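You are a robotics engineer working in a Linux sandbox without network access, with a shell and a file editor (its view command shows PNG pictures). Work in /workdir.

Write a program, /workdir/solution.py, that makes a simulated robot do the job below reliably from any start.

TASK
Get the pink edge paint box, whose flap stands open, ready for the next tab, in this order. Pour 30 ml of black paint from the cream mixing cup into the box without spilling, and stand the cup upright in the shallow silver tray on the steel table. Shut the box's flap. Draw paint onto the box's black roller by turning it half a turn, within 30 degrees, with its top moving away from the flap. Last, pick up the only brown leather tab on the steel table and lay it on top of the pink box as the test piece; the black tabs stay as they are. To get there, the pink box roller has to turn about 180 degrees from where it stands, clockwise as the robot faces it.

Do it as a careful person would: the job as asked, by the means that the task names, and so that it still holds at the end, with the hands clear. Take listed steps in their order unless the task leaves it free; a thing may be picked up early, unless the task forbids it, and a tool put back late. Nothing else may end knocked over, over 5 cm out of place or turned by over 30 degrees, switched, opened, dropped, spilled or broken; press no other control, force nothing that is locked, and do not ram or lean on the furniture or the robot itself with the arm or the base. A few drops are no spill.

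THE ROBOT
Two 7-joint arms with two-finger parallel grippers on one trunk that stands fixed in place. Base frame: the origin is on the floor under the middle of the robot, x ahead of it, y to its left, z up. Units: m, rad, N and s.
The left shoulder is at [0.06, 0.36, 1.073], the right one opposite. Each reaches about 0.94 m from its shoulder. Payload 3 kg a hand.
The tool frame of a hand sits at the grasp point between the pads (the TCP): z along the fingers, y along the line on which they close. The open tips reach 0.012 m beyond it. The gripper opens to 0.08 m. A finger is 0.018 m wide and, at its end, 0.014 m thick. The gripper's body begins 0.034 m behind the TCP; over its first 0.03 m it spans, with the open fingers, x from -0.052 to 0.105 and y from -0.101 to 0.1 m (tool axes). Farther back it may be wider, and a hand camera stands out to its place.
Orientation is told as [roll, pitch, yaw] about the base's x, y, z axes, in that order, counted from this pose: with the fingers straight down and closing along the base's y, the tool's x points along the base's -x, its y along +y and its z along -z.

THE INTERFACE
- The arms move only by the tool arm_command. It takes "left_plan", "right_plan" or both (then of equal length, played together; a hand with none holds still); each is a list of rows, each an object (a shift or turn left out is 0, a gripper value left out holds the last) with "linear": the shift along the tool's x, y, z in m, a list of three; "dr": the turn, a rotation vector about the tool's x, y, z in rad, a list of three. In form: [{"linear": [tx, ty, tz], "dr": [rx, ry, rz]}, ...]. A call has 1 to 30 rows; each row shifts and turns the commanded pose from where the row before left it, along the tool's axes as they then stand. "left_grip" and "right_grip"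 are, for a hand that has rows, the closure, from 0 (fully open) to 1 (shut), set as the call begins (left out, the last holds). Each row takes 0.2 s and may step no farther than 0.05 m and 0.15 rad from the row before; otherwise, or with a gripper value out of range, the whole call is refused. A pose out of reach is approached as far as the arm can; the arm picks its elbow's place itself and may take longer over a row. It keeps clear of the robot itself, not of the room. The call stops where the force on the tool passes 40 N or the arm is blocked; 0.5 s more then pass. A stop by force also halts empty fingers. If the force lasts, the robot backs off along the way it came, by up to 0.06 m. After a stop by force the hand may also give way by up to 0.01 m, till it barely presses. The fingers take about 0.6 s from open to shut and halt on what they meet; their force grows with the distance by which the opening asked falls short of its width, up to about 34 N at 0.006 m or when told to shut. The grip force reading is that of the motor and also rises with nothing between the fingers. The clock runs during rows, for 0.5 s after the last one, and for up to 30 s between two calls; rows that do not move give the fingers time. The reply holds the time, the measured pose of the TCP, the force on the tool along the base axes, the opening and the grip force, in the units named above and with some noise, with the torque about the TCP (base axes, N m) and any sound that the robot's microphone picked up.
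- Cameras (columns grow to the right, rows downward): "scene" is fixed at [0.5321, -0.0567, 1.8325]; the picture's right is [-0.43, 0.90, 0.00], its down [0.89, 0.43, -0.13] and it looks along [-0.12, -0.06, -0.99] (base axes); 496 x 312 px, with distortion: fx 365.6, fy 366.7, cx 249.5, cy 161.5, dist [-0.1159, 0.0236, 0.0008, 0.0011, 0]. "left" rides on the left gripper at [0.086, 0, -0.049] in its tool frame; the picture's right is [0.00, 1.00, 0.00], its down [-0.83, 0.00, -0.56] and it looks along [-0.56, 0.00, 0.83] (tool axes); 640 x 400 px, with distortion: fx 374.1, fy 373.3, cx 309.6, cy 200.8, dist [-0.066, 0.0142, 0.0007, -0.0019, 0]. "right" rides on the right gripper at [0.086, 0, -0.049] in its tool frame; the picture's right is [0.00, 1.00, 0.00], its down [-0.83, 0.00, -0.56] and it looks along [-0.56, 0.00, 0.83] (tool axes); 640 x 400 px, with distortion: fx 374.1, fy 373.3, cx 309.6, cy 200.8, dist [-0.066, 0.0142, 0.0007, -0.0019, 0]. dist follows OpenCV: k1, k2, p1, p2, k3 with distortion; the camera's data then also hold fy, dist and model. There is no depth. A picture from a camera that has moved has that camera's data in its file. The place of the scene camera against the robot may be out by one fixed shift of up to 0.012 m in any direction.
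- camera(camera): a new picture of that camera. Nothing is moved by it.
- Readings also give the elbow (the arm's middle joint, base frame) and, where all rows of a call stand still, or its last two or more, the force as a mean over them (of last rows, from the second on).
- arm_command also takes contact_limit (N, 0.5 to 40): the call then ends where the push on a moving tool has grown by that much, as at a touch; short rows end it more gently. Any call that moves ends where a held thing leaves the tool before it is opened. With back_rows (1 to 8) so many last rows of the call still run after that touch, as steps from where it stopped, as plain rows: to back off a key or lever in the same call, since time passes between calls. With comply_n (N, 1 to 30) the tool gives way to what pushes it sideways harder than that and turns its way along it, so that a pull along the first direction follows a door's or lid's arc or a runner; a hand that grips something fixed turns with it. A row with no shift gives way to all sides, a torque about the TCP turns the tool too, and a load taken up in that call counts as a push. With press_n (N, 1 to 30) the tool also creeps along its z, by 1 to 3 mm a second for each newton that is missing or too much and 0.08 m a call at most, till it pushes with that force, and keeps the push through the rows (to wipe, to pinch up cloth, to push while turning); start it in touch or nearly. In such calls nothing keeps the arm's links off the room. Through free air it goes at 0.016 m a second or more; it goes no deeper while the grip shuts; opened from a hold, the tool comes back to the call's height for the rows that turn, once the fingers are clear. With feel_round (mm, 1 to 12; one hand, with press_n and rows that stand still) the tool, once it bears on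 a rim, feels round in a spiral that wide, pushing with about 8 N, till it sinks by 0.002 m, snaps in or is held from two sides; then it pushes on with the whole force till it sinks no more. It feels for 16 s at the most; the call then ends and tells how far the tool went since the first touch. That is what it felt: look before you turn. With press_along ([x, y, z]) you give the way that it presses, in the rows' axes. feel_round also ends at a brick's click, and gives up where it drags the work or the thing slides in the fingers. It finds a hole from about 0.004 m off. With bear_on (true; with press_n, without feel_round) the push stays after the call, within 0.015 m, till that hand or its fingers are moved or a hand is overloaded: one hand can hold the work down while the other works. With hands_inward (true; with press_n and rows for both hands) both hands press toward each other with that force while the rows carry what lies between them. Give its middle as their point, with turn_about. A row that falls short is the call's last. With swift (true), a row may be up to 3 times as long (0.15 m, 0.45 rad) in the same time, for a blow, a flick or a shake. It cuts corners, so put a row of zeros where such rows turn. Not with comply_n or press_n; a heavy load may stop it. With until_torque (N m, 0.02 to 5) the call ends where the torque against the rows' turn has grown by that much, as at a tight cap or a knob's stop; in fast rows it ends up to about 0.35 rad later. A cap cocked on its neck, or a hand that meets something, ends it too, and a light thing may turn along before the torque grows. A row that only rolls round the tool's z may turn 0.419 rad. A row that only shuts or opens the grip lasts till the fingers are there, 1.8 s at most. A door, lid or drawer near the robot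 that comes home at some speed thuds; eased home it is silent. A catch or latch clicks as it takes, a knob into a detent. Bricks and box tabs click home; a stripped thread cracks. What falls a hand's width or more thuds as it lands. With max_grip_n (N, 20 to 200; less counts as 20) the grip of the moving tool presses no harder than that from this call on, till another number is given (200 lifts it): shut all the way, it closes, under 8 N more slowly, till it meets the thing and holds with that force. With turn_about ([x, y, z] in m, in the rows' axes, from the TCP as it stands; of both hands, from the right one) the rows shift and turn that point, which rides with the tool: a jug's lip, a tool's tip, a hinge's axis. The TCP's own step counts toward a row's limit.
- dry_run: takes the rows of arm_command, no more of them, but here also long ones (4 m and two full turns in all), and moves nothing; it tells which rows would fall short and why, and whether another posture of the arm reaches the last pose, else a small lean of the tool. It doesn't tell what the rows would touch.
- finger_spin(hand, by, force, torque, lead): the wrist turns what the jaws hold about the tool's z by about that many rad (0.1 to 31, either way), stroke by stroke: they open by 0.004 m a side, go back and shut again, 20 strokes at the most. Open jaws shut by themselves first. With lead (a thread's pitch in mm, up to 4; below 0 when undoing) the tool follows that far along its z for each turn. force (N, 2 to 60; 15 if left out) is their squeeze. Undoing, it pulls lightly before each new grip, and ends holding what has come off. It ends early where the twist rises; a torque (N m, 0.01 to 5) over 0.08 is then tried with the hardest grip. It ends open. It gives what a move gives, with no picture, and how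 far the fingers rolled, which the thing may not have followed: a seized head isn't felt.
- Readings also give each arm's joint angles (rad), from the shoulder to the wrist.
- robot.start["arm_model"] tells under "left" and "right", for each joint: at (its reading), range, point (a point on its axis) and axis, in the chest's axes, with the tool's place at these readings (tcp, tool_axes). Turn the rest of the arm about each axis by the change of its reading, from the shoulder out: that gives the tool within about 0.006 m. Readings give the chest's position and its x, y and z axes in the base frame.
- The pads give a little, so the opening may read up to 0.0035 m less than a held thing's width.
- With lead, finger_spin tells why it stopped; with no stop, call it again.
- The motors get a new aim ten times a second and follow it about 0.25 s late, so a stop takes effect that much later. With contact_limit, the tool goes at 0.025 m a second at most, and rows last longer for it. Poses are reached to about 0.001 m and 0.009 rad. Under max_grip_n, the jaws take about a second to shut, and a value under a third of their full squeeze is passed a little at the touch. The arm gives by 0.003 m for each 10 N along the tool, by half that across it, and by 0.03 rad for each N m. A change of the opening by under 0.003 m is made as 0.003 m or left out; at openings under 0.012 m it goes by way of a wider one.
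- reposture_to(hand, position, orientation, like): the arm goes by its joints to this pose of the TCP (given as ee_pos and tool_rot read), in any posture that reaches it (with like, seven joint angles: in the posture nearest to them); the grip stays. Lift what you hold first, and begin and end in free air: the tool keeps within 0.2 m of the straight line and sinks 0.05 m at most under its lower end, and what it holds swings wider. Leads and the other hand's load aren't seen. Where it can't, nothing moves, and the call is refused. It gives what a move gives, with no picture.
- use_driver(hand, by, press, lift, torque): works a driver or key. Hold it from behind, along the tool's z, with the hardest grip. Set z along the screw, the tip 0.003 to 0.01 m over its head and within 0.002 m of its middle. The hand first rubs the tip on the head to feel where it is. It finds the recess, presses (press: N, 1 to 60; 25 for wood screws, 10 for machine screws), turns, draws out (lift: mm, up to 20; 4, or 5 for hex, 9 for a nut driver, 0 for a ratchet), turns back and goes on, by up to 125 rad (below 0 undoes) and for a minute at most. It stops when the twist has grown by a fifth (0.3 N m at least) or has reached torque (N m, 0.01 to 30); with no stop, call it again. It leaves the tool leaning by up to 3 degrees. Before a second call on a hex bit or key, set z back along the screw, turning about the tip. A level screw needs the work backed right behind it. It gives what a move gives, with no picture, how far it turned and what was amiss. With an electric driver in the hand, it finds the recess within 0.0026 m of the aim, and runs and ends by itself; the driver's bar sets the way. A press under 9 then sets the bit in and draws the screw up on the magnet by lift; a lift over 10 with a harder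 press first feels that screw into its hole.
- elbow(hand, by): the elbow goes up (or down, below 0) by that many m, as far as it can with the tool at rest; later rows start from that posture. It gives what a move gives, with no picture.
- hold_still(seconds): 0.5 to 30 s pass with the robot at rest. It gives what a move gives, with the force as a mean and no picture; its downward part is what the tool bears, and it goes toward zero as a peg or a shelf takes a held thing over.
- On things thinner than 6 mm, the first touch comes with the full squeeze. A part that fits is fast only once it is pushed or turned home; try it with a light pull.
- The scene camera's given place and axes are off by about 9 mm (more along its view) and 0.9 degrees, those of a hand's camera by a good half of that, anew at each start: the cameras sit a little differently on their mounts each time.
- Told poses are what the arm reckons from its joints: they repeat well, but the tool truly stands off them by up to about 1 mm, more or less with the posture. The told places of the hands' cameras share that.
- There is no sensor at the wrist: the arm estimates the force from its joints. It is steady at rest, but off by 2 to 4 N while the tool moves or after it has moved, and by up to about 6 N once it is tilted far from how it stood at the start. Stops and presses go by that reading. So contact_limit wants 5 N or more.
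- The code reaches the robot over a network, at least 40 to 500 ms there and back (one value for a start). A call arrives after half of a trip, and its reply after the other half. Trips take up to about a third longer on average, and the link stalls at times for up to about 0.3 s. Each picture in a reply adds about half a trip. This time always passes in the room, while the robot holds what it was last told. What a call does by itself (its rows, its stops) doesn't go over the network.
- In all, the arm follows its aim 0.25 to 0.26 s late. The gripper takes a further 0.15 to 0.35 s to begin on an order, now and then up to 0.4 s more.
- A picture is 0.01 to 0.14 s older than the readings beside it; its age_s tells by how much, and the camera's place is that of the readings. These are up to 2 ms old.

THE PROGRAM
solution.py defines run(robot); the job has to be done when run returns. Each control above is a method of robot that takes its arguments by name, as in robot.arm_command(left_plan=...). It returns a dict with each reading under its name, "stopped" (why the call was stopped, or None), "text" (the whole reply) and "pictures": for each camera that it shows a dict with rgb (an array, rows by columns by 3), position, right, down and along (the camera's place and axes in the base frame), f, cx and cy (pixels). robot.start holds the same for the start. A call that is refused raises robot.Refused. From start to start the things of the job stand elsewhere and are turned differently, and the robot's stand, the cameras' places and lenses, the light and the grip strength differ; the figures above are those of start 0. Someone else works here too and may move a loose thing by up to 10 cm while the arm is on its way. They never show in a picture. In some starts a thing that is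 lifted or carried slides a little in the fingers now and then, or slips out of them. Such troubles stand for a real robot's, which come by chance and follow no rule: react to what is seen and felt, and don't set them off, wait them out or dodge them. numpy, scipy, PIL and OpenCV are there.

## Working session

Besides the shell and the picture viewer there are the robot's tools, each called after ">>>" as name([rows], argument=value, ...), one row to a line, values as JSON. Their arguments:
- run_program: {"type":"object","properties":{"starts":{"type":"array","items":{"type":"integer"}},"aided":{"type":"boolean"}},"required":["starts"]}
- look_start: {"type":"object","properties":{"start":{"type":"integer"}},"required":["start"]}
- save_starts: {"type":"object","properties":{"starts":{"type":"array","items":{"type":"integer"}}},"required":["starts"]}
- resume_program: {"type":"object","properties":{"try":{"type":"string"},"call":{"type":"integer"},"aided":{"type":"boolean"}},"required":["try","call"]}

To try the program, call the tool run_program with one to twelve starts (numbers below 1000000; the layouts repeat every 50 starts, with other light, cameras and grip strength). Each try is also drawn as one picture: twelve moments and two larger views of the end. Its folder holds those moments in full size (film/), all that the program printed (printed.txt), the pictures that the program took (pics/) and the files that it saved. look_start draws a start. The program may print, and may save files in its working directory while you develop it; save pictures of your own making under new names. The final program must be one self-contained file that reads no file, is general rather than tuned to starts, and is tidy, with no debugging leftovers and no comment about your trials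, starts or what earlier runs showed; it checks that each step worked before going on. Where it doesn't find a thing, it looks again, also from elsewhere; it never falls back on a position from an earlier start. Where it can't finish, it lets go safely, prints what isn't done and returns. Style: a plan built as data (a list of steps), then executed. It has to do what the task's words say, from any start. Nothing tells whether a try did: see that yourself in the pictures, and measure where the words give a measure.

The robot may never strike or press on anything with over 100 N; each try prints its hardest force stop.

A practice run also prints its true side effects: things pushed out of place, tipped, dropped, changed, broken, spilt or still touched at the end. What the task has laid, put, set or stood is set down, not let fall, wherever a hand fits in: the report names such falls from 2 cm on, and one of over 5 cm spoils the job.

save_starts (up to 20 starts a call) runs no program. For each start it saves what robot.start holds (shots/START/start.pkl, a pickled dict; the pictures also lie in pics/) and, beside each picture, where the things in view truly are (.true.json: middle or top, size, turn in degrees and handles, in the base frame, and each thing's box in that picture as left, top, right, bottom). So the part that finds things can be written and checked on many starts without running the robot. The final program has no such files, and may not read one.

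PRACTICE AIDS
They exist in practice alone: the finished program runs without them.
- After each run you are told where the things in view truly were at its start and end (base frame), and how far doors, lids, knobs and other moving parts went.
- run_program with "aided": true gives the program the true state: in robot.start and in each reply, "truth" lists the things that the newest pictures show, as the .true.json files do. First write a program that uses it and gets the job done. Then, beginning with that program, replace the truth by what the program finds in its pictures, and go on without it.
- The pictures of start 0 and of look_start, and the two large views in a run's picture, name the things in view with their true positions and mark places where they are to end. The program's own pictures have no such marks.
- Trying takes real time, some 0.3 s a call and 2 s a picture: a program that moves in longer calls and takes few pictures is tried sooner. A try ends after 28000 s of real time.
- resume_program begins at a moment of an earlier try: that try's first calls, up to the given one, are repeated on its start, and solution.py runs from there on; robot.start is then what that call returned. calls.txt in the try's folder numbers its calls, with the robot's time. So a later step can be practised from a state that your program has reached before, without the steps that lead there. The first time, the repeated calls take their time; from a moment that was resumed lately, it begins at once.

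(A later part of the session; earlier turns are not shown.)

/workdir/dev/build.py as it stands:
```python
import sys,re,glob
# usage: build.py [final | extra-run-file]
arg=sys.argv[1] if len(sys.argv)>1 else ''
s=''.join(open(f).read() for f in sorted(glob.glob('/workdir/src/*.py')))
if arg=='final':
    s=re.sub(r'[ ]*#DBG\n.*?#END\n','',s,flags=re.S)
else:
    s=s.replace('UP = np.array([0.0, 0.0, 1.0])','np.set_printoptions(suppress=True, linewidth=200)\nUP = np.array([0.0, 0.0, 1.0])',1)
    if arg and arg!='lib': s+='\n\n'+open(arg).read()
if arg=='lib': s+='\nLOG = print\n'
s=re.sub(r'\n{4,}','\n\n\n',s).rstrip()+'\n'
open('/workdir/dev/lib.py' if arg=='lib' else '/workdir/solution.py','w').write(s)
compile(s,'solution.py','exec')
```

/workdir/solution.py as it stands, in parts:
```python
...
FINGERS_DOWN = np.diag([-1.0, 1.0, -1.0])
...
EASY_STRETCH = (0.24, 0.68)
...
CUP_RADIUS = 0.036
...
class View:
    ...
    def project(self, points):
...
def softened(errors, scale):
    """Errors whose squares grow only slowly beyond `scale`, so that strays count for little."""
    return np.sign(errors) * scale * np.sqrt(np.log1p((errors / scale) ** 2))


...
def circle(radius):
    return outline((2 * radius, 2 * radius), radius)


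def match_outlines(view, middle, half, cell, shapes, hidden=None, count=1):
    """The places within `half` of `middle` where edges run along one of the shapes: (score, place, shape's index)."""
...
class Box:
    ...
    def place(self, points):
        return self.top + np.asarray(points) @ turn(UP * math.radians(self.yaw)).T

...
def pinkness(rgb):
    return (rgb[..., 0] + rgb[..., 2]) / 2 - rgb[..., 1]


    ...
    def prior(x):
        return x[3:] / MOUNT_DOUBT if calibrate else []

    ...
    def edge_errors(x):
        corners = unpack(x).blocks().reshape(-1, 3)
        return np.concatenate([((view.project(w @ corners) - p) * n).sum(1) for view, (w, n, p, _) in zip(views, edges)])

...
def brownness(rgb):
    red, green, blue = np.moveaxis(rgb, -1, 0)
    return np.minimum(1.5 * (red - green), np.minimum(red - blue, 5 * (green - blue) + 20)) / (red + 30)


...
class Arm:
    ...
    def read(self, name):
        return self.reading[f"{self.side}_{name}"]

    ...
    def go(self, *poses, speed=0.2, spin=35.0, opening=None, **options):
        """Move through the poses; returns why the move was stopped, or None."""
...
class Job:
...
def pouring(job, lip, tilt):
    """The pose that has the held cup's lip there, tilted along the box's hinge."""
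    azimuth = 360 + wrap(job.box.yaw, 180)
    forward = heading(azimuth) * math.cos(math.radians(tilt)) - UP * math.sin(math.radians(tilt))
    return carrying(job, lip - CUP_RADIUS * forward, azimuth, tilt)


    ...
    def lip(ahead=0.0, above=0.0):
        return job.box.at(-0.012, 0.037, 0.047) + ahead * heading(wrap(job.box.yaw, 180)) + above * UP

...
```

```bash
cd /workdir; sed -n '/^def hand_axes/,/^# -* the tray and the tab$/p' solution.py; awk 'length>120{print FILENAME": "FNR": "length}' solution.py | wc -l; wc solution.py; python -m pyflakes solution.py 2>&1 | head
```

```text
def hand_axes(azimuth, lean):
    """Tool axes with the hand's camera toward `azimuth` and the fingers leaning that way by `lean`."""
    return turn(UP * math.radians(azimuth - 180)) @ FINGERS_DOWN @ turn([0, math.radians(lean), 0])


# ---------------------------------------------------------------- pictures

class View:
    """A picture with its camera; `mount` corrects the camera's shift and turn, in its own axes."""

    def __init__(self, picture, mount=np.zeros(6)):
        self.picture = picture
        self.rgb = np.asarray(picture["rgb"], np.float32)
        u, _, vt = np.linalg.svd(np.column_stack([picture["right"], picture["down"], picture["along"]]))
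        self.told = (np.array(picture["position"], float), u @ vt)
        self.focal = np.array([picture["f"], picture.get("fy", picture["f"])], float)
        self.middle = np.array([picture["cx"], picture["cy"]], float)
        self.dist = np.array(picture.get("dist", np.zeros(5)), float)
        self.remount(mount)

    def remount(self, mount):
        self.position = self.told[0] + self.told[1] @ mount[:3]
        self.axes = self.told[1] @ turn(mount[3:6])

    def project(self, points):
        c = (np.asarray(points, float) - self.position) @ self.axes
        depth = np.maximum(c[..., 2], 1e-3)
        x, y = np.clip(c[..., 0] / depth, -1.5, 1.5), np.clip(c[..., 1] / depth, -1.5, 1.5)
        k1, k2, p1, p2, k3 = self.dist
        r2 = x * x + y * y
        gain = 1 + r2 * (k1 + r2 * (k2 + r2 * k3))
        bent = [x * gain + 2 * p1 * x * y + p2 * (r2 + 2 * x * x), y * gain + p1 * (r2 + 2 * y * y) + 2 * p2 * x * y]
        return np.stack(bent, -1) * self.focal + self.middle

    def on_level(self, pixels, z):
        """Where the rays of these pixels meet the height z."""
        lens = np.array([[self.focal[0], 0, self.middle[0]], [0, self.focal[1], self.middle[1]], [0, 0, 1]])
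        flat = cv2.undistortPoints(np.asarray(pixels, float).reshape(-1, 1, 2), lens, self.dist).reshape(-1, 2)
        rays = np.c_[flat, np.ones(len(flat))] @ self.axes.T
        return self.position + rays * ((z - self.position[2]) / np.minimum(rays[:, 2:], -1e-3))

    def shows(self, pixels, margin=2):
        rows, columns = self.rgb.shape[:2]
        return ((pixels >= margin) & (pixels <= np.array([columns, rows]) - 1 - margin)).all(-1)

    def level_map(self, middle, half, cell, hidden=None):
        """The picture laid flat at the height of `middle`, rows along x: colours, which are seen, places."""
        steps = np.arange(-round(half / cell), round(half / cell) + 1) * cell
        places = middle + np.stack(np.meshgrid(steps, steps, [0.0], indexing="ij"), -1)[:, :, 0]
        pixels = self.project(places).astype(np.float32)
        colours = cv2.remap(self.rgb, pixels[..., 0], pixels[..., 1], cv2.INTER_LINEAR, borderMode=cv2.BORDER_REPLICATE)
        seen = self.shows(pixels)
        if hidden is not None:
            seen &= cv2.remap(hidden, pixels[..., 0], pixels[..., 1], cv2.INTER_NEAREST) == 0
        return colours, seen, places


def across(image, pixels, normals, reach):
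    """Profiles of an image through these pixels, along their normals, in half pixels."""
    spots = pixels[:, None] + np.arange(-reach, reach + 0.1, 0.5)[:, None] * normals[:, None]
    return map_coordinates(image, [spots[..., 1], spots[..., 0]], order=1, mode="nearest")


def slope(profiles):
    return 2 * gaussian_filter1d(profiles, 1.5, axis=1, order=1, mode="nearest")


def strongest(profiles, pixels, normals):
    """The pixel, to a fraction, at which each profile is highest, and that height."""
    i = np.clip(profiles.argmax(1), 1, profiles.shape[1] - 2)
    a, b, c = (profiles[np.arange(len(i)), i + k] for k in (-1, 0, 1))
    steps = i + np.clip(0.5 * (a - c) / np.minimum(a - 2 * b + c, -1e-9), -1, 1) - profiles.shape[1] // 2
    return pixels + 0.5 * steps[:, None] * normals, b


def softened(errors, scale):
    """Errors whose squares grow only slowly beyond `scale`, so that strays count for little."""
    return np.sign(errors) * scale * np.sqrt(np.log1p((errors / scale) ** 2))


def outline(size, corner, yaw=0.0, count=120):
    """Evenly spread points and outward normals of a level rectangle with rounded corners."""
    angles = np.radians(np.arange(0.5, 361))
    rays = np.c_[np.cos(angles), np.sin(angles), 0 * angles]
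    fine = corner * rays + np.sign(rays) * (np.r_[size, 0] / 2 - corner)
    way = np.r_[0, np.cumsum(np.linalg.norm(np.diff(fine, axis=0), axis=1))]
    spots = np.linspace(0, way[-1], count, endpoint=False)
    points, normals = (np.column_stack([np.interp(spots, way, c) for c in a.T]) for a in (fine, rays))
    axes = turn(UP * math.radians(yaw))
    return points @ axes.T, normals @ axes.T


def circle(radius):
    return outline((2 * radius, 2 * radius), radius)


def match_outlines(view, middle, half, cell, shapes, hidden=None, count=1):
    """The places within `half` of `middle` where edges run along one of the shapes: (score, place, shape's index)."""
    border = max(np.abs(points).max() for points, _ in shapes) + 2 * cell
    colours, seen, places = view.level_map(middle, half + border, cell, hidden)
    logs = np.log(gaussian_filter(colours, (0.8, 0.8, 0)) + 20)
    layers = np.stack([logs.mean(-1), 2 * (logs[..., :2].mean(-1) - logs[..., 2])], -1)
    steps = np.gradient(layers, axis=0) + 1j * np.gradient(layers, axis=1)
    edges = seen * (steps ** 2).sum(-1) / ((np.abs(steps) ** 2).sum(-1) + 0.02 ** 2)
    size = 2 * round(half / cell) + 1
    first = (len(edges) - size) // 2
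    scores = np.zeros((len(shapes), size, size), np.float32)
    real, imag = edges.real.astype(np.float32), edges.imag.astype(np.float32)
    for score, (points, normals) in zip(scores, shapes):
        for (i, j), (x, y) in zip(first + np.round(points[:, :2] / cell).astype(int), normals[:, :2]):
            score += (x * x - y * y) * real[i:i + size, j:j + size] + 2 * x * y * imag[i:i + size, j:j + size]
        score /= len(points)
    best, places = scores.max(0), places[first:first + size, first:first + size]
    matches = []
    for _ in range(count):
        i, j = np.unravel_index(best.argmax(), best.shape)
        matches.append((float(best[i, j]), places[i, j], int(scores[:, i, j].argmax())))
        best[np.linalg.norm(places - places[i, j], axis=-1) < 0.03] = -1
    return matches


# ---------------------------------------------------------------- the paint box

def block(us, vs, zs):
    return np.array(list(itertools.product(us, vs, zs)), float)


BOX_BODY = [block((-0.051, 0.051), (-0.0597, 0.0595), (-0.037, -0.008)),
            block((-0.055, 0.055), (-0.04, 0.065), (-0.0064, -0.003)),
            block((-0.055, -0.035), (-0.064, 0.0), (-0.0064, -0.003)),
            block((0.035, 0.055), (-0.064, 0.0), (-0.0064, -0.003))]
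BOX_FLAP = block((-0.05, 0.05), (0.0, 0.051), (-0.0021, -0.0006))
BOX_WINDOWS = [block((-0.035, 0.035), (-0.055, -0.01), [0.0]), block((-0.044, 0.044), (0.014, 0.054), [0.0])]


@dataclass
class Box:
    top: np.ndarray
    yaw: float
    flap: float = FLAP_OPEN

    def place(self, points):
        return self.top + np.asarray(points) @ turn(UP * math.radians(self.yaw)).T

    def at(self, u, v, z=0.0):
        return self.place([u, v, z])

    def blocks(self):
        return self.place(BOX_BODY + [BOX_FLAP @ turn([math.radians(self.flap), 0, 0]).T + HINGE])


def pinkness(rgb):
    return (rgb[..., 0] + rgb[..., 2]) / 2 - rgb[..., 1]


def pink_patch(view):
    """Mask of the largest pink patch of a picture."""
    rgb = gaussian_filter(view.rgb, (0.7, 0.7, 0))
    pink = (pinkness(rgb) > np.maximum(22, 0.22 * rgb[..., 0])) & (rgb[..., 0] > 1.1 * rgb[..., 2]) & (rgb[..., 2] > rgb[..., 1])
    _, labels = cv2.connectedComponents(cv2.dilate(pink.astype(np.uint8), np.ones((5, 5))))
    return pink & (labels == np.bincount(labels[pink], minlength=1).argmax())


def hull_middle(pixels):
    moments = cv2.moments(cv2.convexHull(np.asarray(pixels, np.float32).reshape(-1, 2)))
    return np.array([moments["m10"], moments["m01"]]) / max(moments["m00"], 1e-9)


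def pink_place(view):
    """Rough place of the box's top in any picture, or None."""
    pixels = np.argwhere(pink_patch(view))[:, ::-1]
    area = len(pixels) * ((view.position[2] - BOX_TOP) / view.focal[0]) ** 2
    return view.on_level(hull_middle(pixels), BOX_TOP)[0] if area > 0.001 else None


def box_overlap(view, box, pink):
    """How well the box's drawing covers the pink patch, from 0 to 1."""
    drawn = np.zeros(pink.shape, np.uint8)
    *body, flap = box.blocks()
    for corners, value in [(b, 1) for b in body] + [(box.place(w), 0) for w in BOX_WINDOWS] + [(flap, 1)]:
        cv2.fillConvexPoly(drawn, cv2.convexHull(view.project(corners).round().astype(np.int32)), value)
    return (pink & (drawn > 0)).sum() / max((pink | (drawn > 0)).sum(), 1)


def centred(view, box, middle):
    """The box shifted so that its outline has that middle in the picture."""
    for _ in range(2):
        drawn, seen = view.on_level([hull_middle(view.project(box.blocks())), middle], box.top[2])
        box = replace(box, top=box.top + seen - drawn)
    return box


def spot_box(view, flap):
    """The box in a near picture, to a few mm and degrees, or None."""
    place, pink = pink_place(view), pink_patch(view)
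    if place is None:
        return None
    middle = hull_middle(np.argwhere(pink)[:, ::-1])
    trials = [centred(view, Box(place, yaw, flap), middle) for yaw in np.arange(-180.0, 180.0, 4.0)]
    box = max(trials, key=lambda trial: box_overlap(view, trial, pink))
    return box if box_overlap(view, box, pink) > 0.5 else None


def box_edges(view, box, reach):
    """Points of the box's outline as weights of its corners, their normals and where the picture has them."""
    blocks = box.blocks()
    corners = view.project(blocks).astype(np.float32)
    hulls = [cv2.convexHull(c, returnPoints=False)[:, 0] for c in corners]
    weights, normals = [], []
    for k, hull in enumerate(hulls):
        for a, b in zip(hull, np.roll(hull, -1)):
            length, side = np.linalg.norm(blocks[k, a] - blocks[k, b]), corners[k, b] - corners[k, a]
            normal = np.array([side[1], -side[0]]) / np.linalg.norm(side)
            for share in np.arange(0.01, length - 0.01, 0.003) / length if length > 0.035 else []:
                pixel = view.project(blocks[k, a] + share * (blocks[k, b] - blocks[k, a])) + normal
                if all(cv2.pointPolygonTest(c[h], tuple(pixel), False) < 0 for c, h in zip(corners, hulls)):
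                    weight = np.zeros(blocks.shape[:2])
                    weight[k, a], weight[k, b] = 1 - share, share
                    weights.append(weight.ravel())
                    normals.append(normal)
    weights, normals = np.array(weights), np.array(normals)
    pixels = view.project(weights @ blocks.reshape(-1, 3))
    found, drop = strongest(-slope(across(pinkness(view.rgb), pixels, normals, reach)), pixels, normals)
    good = (drop > 3) & view.shows(pixels, 4)
    return weights[good], normals[good], found[good], len(good)


def fit_box(views, box, mount, calibrate=False):
    """Fit the box, and if asked the camera's mount, to pictures. Returns both and the share of edges that fit."""
    def unpack(x):
        trial = replace(box, top=np.array([x[0], x[1], box.top[2]]), yaw=x[2])
        for view in views:
            view.remount(x[3:] if calibrate else mount)
        return trial

    def prior(x):
        return x[3:] / MOUNT_DOUBT if calibrate else []

    def middle_errors(x):
        trial = unpack(x)
        errors = [hull_middle(view.project(trial.blocks())) - middle for view, middle in zip(views, middles)]
        return np.concatenate(errors + [prior(x), [x[2] - box.yaw]])

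    def edge_errors(x):
        corners = unpack(x).blocks().reshape(-1, 3)
        return np.concatenate([((view.project(w @ corners) - p) * n).sum(1) for view, (w, n, p, _) in zip(views, edges)])

    x = np.r_[box.top[:2], box.yaw, mount if calibrate else []]
    scale = np.r_[0.003, 0.003, 1.0, MOUNT_DOUBT][:len(x)]
    if calibrate:
        middles = [hull_middle(np.argwhere(pink_patch(view))[:, ::-1]) for view in views]
        x = least_squares(middle_errors, x, x_scale=scale, diff_step=1e-3, loss="soft_l1", f_scale=3).x
    for reach in (12, 7, 4, 3):
        trial = unpack(x)
        edges = [box_edges(view, trial, reach) for view in views]
        if sum(len(edge[0]) for edge in edges) < 30:
            return box, mount, 0.0
        x = least_squares(lambda x: np.r_[softened(edge_errors(x), reach / 3), prior(x)], x, x_scale=scale, max_nfev=10).x
    fitting = (np.abs(edge_errors(x)) < 1.5).sum() / sum(edge[3] for edge in edges)
    return unpack(x), x[3:] if calibrate else mount, fitting


# ---------------------------------------------------------------- the cup

RING = circle(1.0)[0]


@dataclass
class Cup:
    """The middle of the rim, the axis toward the rim, how far under the rim the paint stands, and the grip's squash."""
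    rim: np.ndarray
    axis: np.ndarray
    depth: float
    squash: float = 0.0

    @property
    def foot(self):
        return self.rim - CUP_HEIGHT * self.axis

    def outlines(self, view):
        """The rim's outside, its inside and the paint's edge in a picture from the hand that may hold the cup."""
        spokes = RING @ turn(np.cross(UP, self.axis)).T
        spokes -= self.squash * np.outer(spokes @ view.axes[:, 0], view.axes[:, 0])
        mouth, walls = (CUP_RADIUS - CUP_WALL) * spokes, -self.axis - CUP_TAPER * spokes
        paint = mouth - walls * (self.depth * self.axis[2] + mouth[:, 2:]) / walls[:, 2:]
        return view.project(self.rim + np.stack([CUP_RADIUS * spokes, mouth, paint]))


def millilitres(depth):
    """The paint in an upright cup that stands this far under the rim."""
    radii = CUP_RADIUS - CUP_WALL - CUP_TAPER * np.array([depth, CUP_HEIGHT - CUP_FLOOR])
    return 1e6 * math.pi * (radii[0] ** 3 - radii[1] ** 3) / (3 * CUP_TAPER)


def tilt_to_keep(volume):
    """The tilt at which just that many ml stay in the cup."""
    depths = np.linspace(0, CUP_HEIGHT - CUP_FLOOR, 300)
    radii = CUP_RADIUS - CUP_WALL - CUP_TAPER * depths

    def kept(tilt):
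        chords = np.clip((radii[0] - depths / math.tan(math.radians(tilt))) / radii, -1, 1)
        return 1e6 * np.mean(radii ** 2 * (np.arccos(chords) - chords * np.sqrt(1 - chords ** 2))) * depths[-1]

    return brentq(lambda tilt: kept(tilt) - np.clip(volume, 0.1, kept(1.0)), 1.0, 100.0)


def outward(ring):
    normals = ring - ring.mean(0)
    return normals / np.linalg.norm(normals, axis=1, keepdims=True)


def inside_by(ring, pixels):
    return np.array([cv2.pointPolygonTest(ring.astype(np.float32), tuple(pixel), True) for pixel in pixels])


def cup_edges(view, cup, reach):
    """For the rim and for the paint: the normals, where the picture has the edge, which are clear, and which could be."""
    grey, yellow = view.rgb.mean(-1), view.rgb[..., :2].mean(-1) - view.rgb[..., 2]
    rim, mouth, paint = cup.outlines(view)
    rim_normals, paint_normals = outward(rim), outward(paint)
    change = 0.4 * np.abs(slope(across(grey, rim, rim_normals, reach))) - slope(across(yellow, rim, rim_normals, reach))
    rim_found, rim_step = strongest(change, rim, rim_normals)
    # The paint mirrors the lamps, but ends in a dark ring: brightness with something darker beyond it is no edge.
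    darkest_beyond = np.minimum.accumulate(across(grey, paint, paint_normals, reach)[:, ::-1], axis=1)[:, ::-1]
    paint_found, paint_step = strongest(slope(darkest_beyond), paint, paint_normals)
    rim_seen = view.shows(rim, reach) & (inside_by(paint, rim) < -reach - 3)
    paint_seen = view.shows(paint, reach) & (inside_by(mouth, paint) > reach / 2 + 1)
    return ((rim_normals, rim_found, rim_seen & (rim_step > 2), rim_seen),
            (paint_normals, paint_found, paint_seen & (paint_step > 3), paint_seen))


def fit_cup(view, cup, doubt, reaches):
    """Fit the cup to a picture, given the doubts of the guess's (place, height, tilt, squash). None if it does not fit."""
    def unpack(x):
        return Cup(cup.rim + x[:3], turn([x[3], x[4], 0]) @ cup.axis, cup.depth + x[5], cup.squash + x[6])

    def errors(x):
        rim, _, paint = unpack(x).outlines(view)
        # The paint's near and far edges are blurred by reflections, so only its width tells its depth.
        paint[:, 1] += x[7] * (paint[:, 1] - paint[:, 1].mean())
        return [((ring - found) * normals).sum(1)[clear] for ring, (normals, found, clear, _) in zip((rim, paint), edges)]

    place, height, tilt, squash = doubt
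    x, doubts = np.zeros(8), np.array([place, place, height, tilt, tilt, 0.03, squash, 0.01])
    for reach in reaches:
        edges = cup_edges(view, unpack(x), reach)
        x = least_squares(lambda x: np.r_[softened(np.concatenate(errors(x)), reach / 4), x / doubts], x,
                          x_scale=0.003, max_nfev=15).x
    fitting = [(np.abs(e) < 1.5).sum() / max(edge[3].sum(), 30) for e, edge in zip(errors(x), edges)]
    return unpack(x) if min(fitting) > 0.5 else None


def paint_depth(view, cup):
    """The depth at which the paint's edge stands out best."""
    def step(depth):
        paint = replace(cup, depth=depth).outlines(view)[2]
        normals = outward(paint)
        inside, outside = across(grey, paint - normals, normals, 1), across(grey, paint + 6 * normals, normals, 4)
        return np.median(np.log(outside.min(1) + 20) - np.log(inside.min(1) + 20))

    grey = view.rgb.mean(-1)
    return max(np.arange(0.008, CUP_HEIGHT, 0.001), key=step)


def rough_cups(view, middle, half, cell):
    rim = np.array([middle[0], middle[1], TABLE + CUP_HEIGHT])
    return [place for score, place, _ in match_outlines(view, rim, half, cell, [circle(CUP_RADIUS)], count=3) if score > 0.55]


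def standing_cup(view, middle, half):
    """A cup with paint in it that stands within `half` of `middle`, or None."""
    for rim in rough_cups(view, middle, half, 0.001):
        cup = Cup(rim, UP, 0.0)
        cup = fit_cup(view, replace(cup, depth=paint_depth(view, cup)), (0.01, 0.002, 0.005, 0.001), (6, 5, 4, 4))
        if cup and abs(cup.rim[2] - rim[2]) < 0.008:
            return cup
    return None


# ---------------------------------------------------------------- the tray and the tab
15
 1270  6637 55701 solution.py
python3.13: No module named pyflakes
```

```bash
cd /workdir; python - <<'E'
import ast,re,collections
s=open('solution.py').read()
t=ast.parse(s)
names=collections.Counter(re.findall(r'[A-Za-z_]\w*',s))
for n in ast.walk(t):
    if isinstance(n,(ast.FunctionDef,ast.ClassDef)) and names[n.name]<2: print('unused def',n.name)
    if isinstance(n,ast.Name) and isinstance(n.ctx,ast.Store) and names[n.id]<2: print('unused name',n.id,n.lineno)
    if isinstance(n,ast.Attribute) and isinstance(n.ctx,ast.Store) and len(re.findall(r'\.'+n.attr+r'\b',s))<2: print('unused attr',n.attr,n.lineno)
    if isinstance(n,ast.alias) and names[(n.asname or n.name)]<2: print('unused import',n.name)
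for f in ast.walk(t):
    if isinstance(f,ast.FunctionDef):
        st=[n for n in ast.walk(f) if isinstance(n,ast.Name)]
        loads={n.id for n in st if isinstance(n.ctx,ast.Load)}
        for n in st:
            if isinstance(n.ctx,ast.Store) and n.id not in loads and n.id!='_': print('local unused',f.name,n.id)
        for a in f.args.args:
            if a.arg not in loads and a.arg!='self': print('arg unused',f.name,a.arg)
for i,l in enumerate(s.splitlines(),1):
    if len(l)>120: print(i,len(l),l)
E
grep -n "picture\b" solution.py | head
```

```text
unused attr picture 80
local unused match_outlines score
local unused match_outlines score
local unused match_outlines score
227 129     pink = (pinkness(rgb) > np.maximum(22, 0.22 * rgb[..., 0])) & (rgb[..., 0] > 1.1 * rgb[..., 2]) & (rgb[..., 2] > rgb[..., 1])
314 121         return np.concatenate([((view.project(w @ corners) - p) * n).sum(1) for view, (w, n, p, _) in zip(views, edges)])
326 122         x = least_squares(lambda x: np.r_[softened(edge_errors(x), reach / 3), prior(x)], x, x_scale=scale, max_nfev=10).x
385 122     """For the rim and for the paint: the normals, where the picture has the edge, which are clear, and which could be."""
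401 123     """Fit the cup to a picture, given the doubts of the guess's (place, height, tilt, squash). None if it does not fit."""
409 122         return [((ring - found) * normals).sum(1)[clear] for ring, (normals, found, clear, _) in zip((rim, paint), edges)]
435 126     return [place for score, place, _ in match_outlines(view, rim, half, cell, [circle(CUP_RADIUS)], count=3) if score > 0.55]
475 128     cast = np.median(view.rgb[::4, ::4].reshape(-1, 3) / (view.rgb[::4, ::4].reshape(-1, 3).mean(1, keepdims=True) + 1), axis=0)
485 130             near, round_it = (cv2.dilate(patch.astype(np.uint8), np.ones((2 * round(r / cell) + 1,) * 2)) for r in (0.002, 0.006))
509 122         return np.array(self.read("ee_pos")), Rotation.from_euler("xyz", self.read("tool_rot")).as_matrix() @ FINGERS_DOWN
549 124         self.arrived = not self.reading["stopped"] and np.linalg.norm(place - goal) < 0.006 and np.linalg.norm(twist) < 0.03
594 128         pose = (pose[0] + way * [1, 1, 0] * (np.clip(length, *EASY_STRETCH) - length) * length / (way[:2] @ way[:2]), *pose[1:])
604 127         self.reading = self.robot.reposture_to(hand=self.side, position=place.tolist(), orientation=turned.tolist(), like=like)
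846 123         arm.go(*down[::-1], pouring(job, lip(0.0, 0.008), dry + 3), *[pouring(job, lip(0.0, 0.008), dry + 3)] * 5, spin=12)
1160 123     """Pinch the straddled tab and lift it a little, anew while it hangs askew or at the tips. Returns whether it holds."""
77:    """A picture with its camera; `mount` corrects the camera's shift and turn, in its own axes."""
79:    def __init__(self, picture, mount=np.zeros(6)):
80:        self.picture = picture
81:        self.rgb = np.asarray(picture["rgb"], np.float32)
82:        u, _, vt = np.linalg.svd(np.column_stack([picture["right"], picture["down"], picture["along"]]))
83:        self.told = (np.array(picture["position"], float), u @ vt)
84:        self.focal = np.array([picture["f"], picture.get("fy", picture["f"])], float)
85:        self.middle = np.array([picture["cx"], picture["cy"]], float)
86:        self.dist = np.array(picture.get("dist", np.zeros(5)), float)
115:        """The picture laid flat at the height of `middle`, rows along x: colours, which are seen, places."""
```

```bash
cd /workdir; python - <<'E'
import glob
files={f:open(f).read() for f in glob.glob('src/*.py')}
def rep(a,b):
    hit=[f for f,s in files.items() if a in s]
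    assert len(hit)==1 and files[hit[0]].count(a)==1,(a,hit)
    files[hit[0]]=files[hit[0]].replace(a,b)
rep("        self.picture = picture\n","")
rep('''    pink = (pinkness(rgb) > np.maximum(22, 0.22 * rgb[..., 0])) & (rgb[..., 0] > 1.1 * rgb[..., 2]) & (rgb[..., 2] > rgb[..., 1])
''','''    red, green, blue = np.moveaxis(rgb, -1, 0)
    pink = (pinkness(rgb) > np.maximum(22, 0.22 * red)) & (red > 1.1 * blue) & (blue > green)
''')
rep('''        return np.concatenate([((view.project(w @ corners) - p) * n).sum(1) for view, (w, n, p, _) in zip(views, edges)])
''','''        return np.concatenate([((view.project(weights @ corners) - found) * normals).sum(1)
                               for view, (weights, normals, found, _) in zip(views, edges)])
''')
rep('''        x = least_squares(lambda x: np.r_[softened(edge_errors(x), reach / 3), prior(x)], x, x_scale=scale, max_nfev=10).x
''','''        x = least_squares(lambda x: np.r_[softened(edge_errors(x), reach / 3), prior(x)], x,
                          x_scale=scale, max_nfev=10).x
''')
rep('''"""For the rim and for the paint: the normals, where the picture has the edge, which are clear, and which could be."""''',
    '''"""For the rim and the paint: the normals, where the picture has the edge, which are clear and which in view."""''')
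rep('''"""Fit the cup to a picture, given the doubts of the guess's (place, height, tilt, squash). None if it does not fit."""''',
    '''"""The cup fitted to a picture, or None. `doubt` tells how unsure its (place, height, tilt, squash) are."""''')
rep('''        return [((ring - found) * normals).sum(1)[clear] for ring, (normals, found, clear, _) in zip((rim, paint), edges)]
''','''        return [((ring - found) * normals).sum(1)[clear]
                for ring, (normals, found, clear, _) in zip((rim, paint), edges)]
''')
rep('''    return [place for score, place, _ in match_outlines(view, rim, half, cell, [circle(CUP_RADIUS)], count=3) if score > 0.55]
''','''    matches = match_outlines(view, rim, half, cell, [circle(CUP_RADIUS)], count=3)
    return [place for score, place, _ in matches if score > 0.55]
''')
rep('''    cast = np.median(view.rgb[::4, ::4].reshape(-1, 3) / (view.rgb[::4, ::4].reshape(-1, 3).mean(1, keepdims=True) + 1), axis=0)
''','''    samples = view.rgb[::4, ::4].reshape(-1, 3)
    cast = np.median(samples / (samples.mean(1, keepdims=True) + 1), axis=0)
''')
rep('''            near, round_it = (cv2.dilate(patch.astype(np.uint8), np.ones((2 * round(r / cell) + 1,) * 2)) for r in (0.002, 0.006))
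''','''            near, round_it = (cv2.dilate(patch.astype(np.uint8), np.ones((2 * round(margin / cell) + 1,) * 2))
                              for margin in (0.002, 0.006))
''')
rep('''        return np.array(self.read("ee_pos")), Rotation.from_euler("xyz", self.read("tool_rot")).as_matrix() @ FINGERS_DOWN
''','''        turned = Rotation.from_euler("xyz", self.read("tool_rot")).as_matrix()
        return np.array(self.read("ee_pos")), turned @ FINGERS_DOWN
''')
rep('''        self.arrived = not self.reading["stopped"] and np.linalg.norm(place - goal) < 0.006 and np.linalg.norm(twist) < 0.03
''','''        near = np.linalg.norm(place - goal) < 0.006 and np.linalg.norm(twist) < 0.03
        self.arrived = near and not self.reading["stopped"]
''')
rep('''        pose = (pose[0] + way * [1, 1, 0] * (np.clip(length, *EASY_STRETCH) - length) * length / (way[:2] @ way[:2]), *pose[1:])
''','''        outwards = (np.clip(length, *EASY_STRETCH) - length) * length / (way[:2] @ way[:2])
        pose = (pose[0] + outwards * way * [1, 1, 0], *pose[1:])
''')
rep('''        self.reading = self.robot.reposture_to(hand=self.side, position=place.tolist(), orientation=turned.tolist(), like=like)
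''','''        self.reading = self.robot.reposture_to(hand=self.side, position=place.tolist(), orientation=turned.tolist(),
                                               like=like)
''')
rep('''        arm.go(*down[::-1], pouring(job, lip(0.0, 0.008), dry + 3), *[pouring(job, lip(0.0, 0.008), dry + 3)] * 5, spin=12)
''','''        arm.go(*down[::-1], *[pouring(job, lip(0.0, 0.008), dry + 3)] * 6, spin=12)
''')
rep('''"""Pinch the straddled tab and lift it a little, anew while it hangs askew or at the tips. Returns whether it holds."""''',
    '''"""Pinch the tab and lift it a little, anew while it hangs askew or at the very tips. Returns whether it holds."""''')
for f,s in files.items(): open(f,'w').write(s)
E
python dev/build.py final; awk 'length>120' solution.py | wc -l; python dev/build.py
```

```text
0
```

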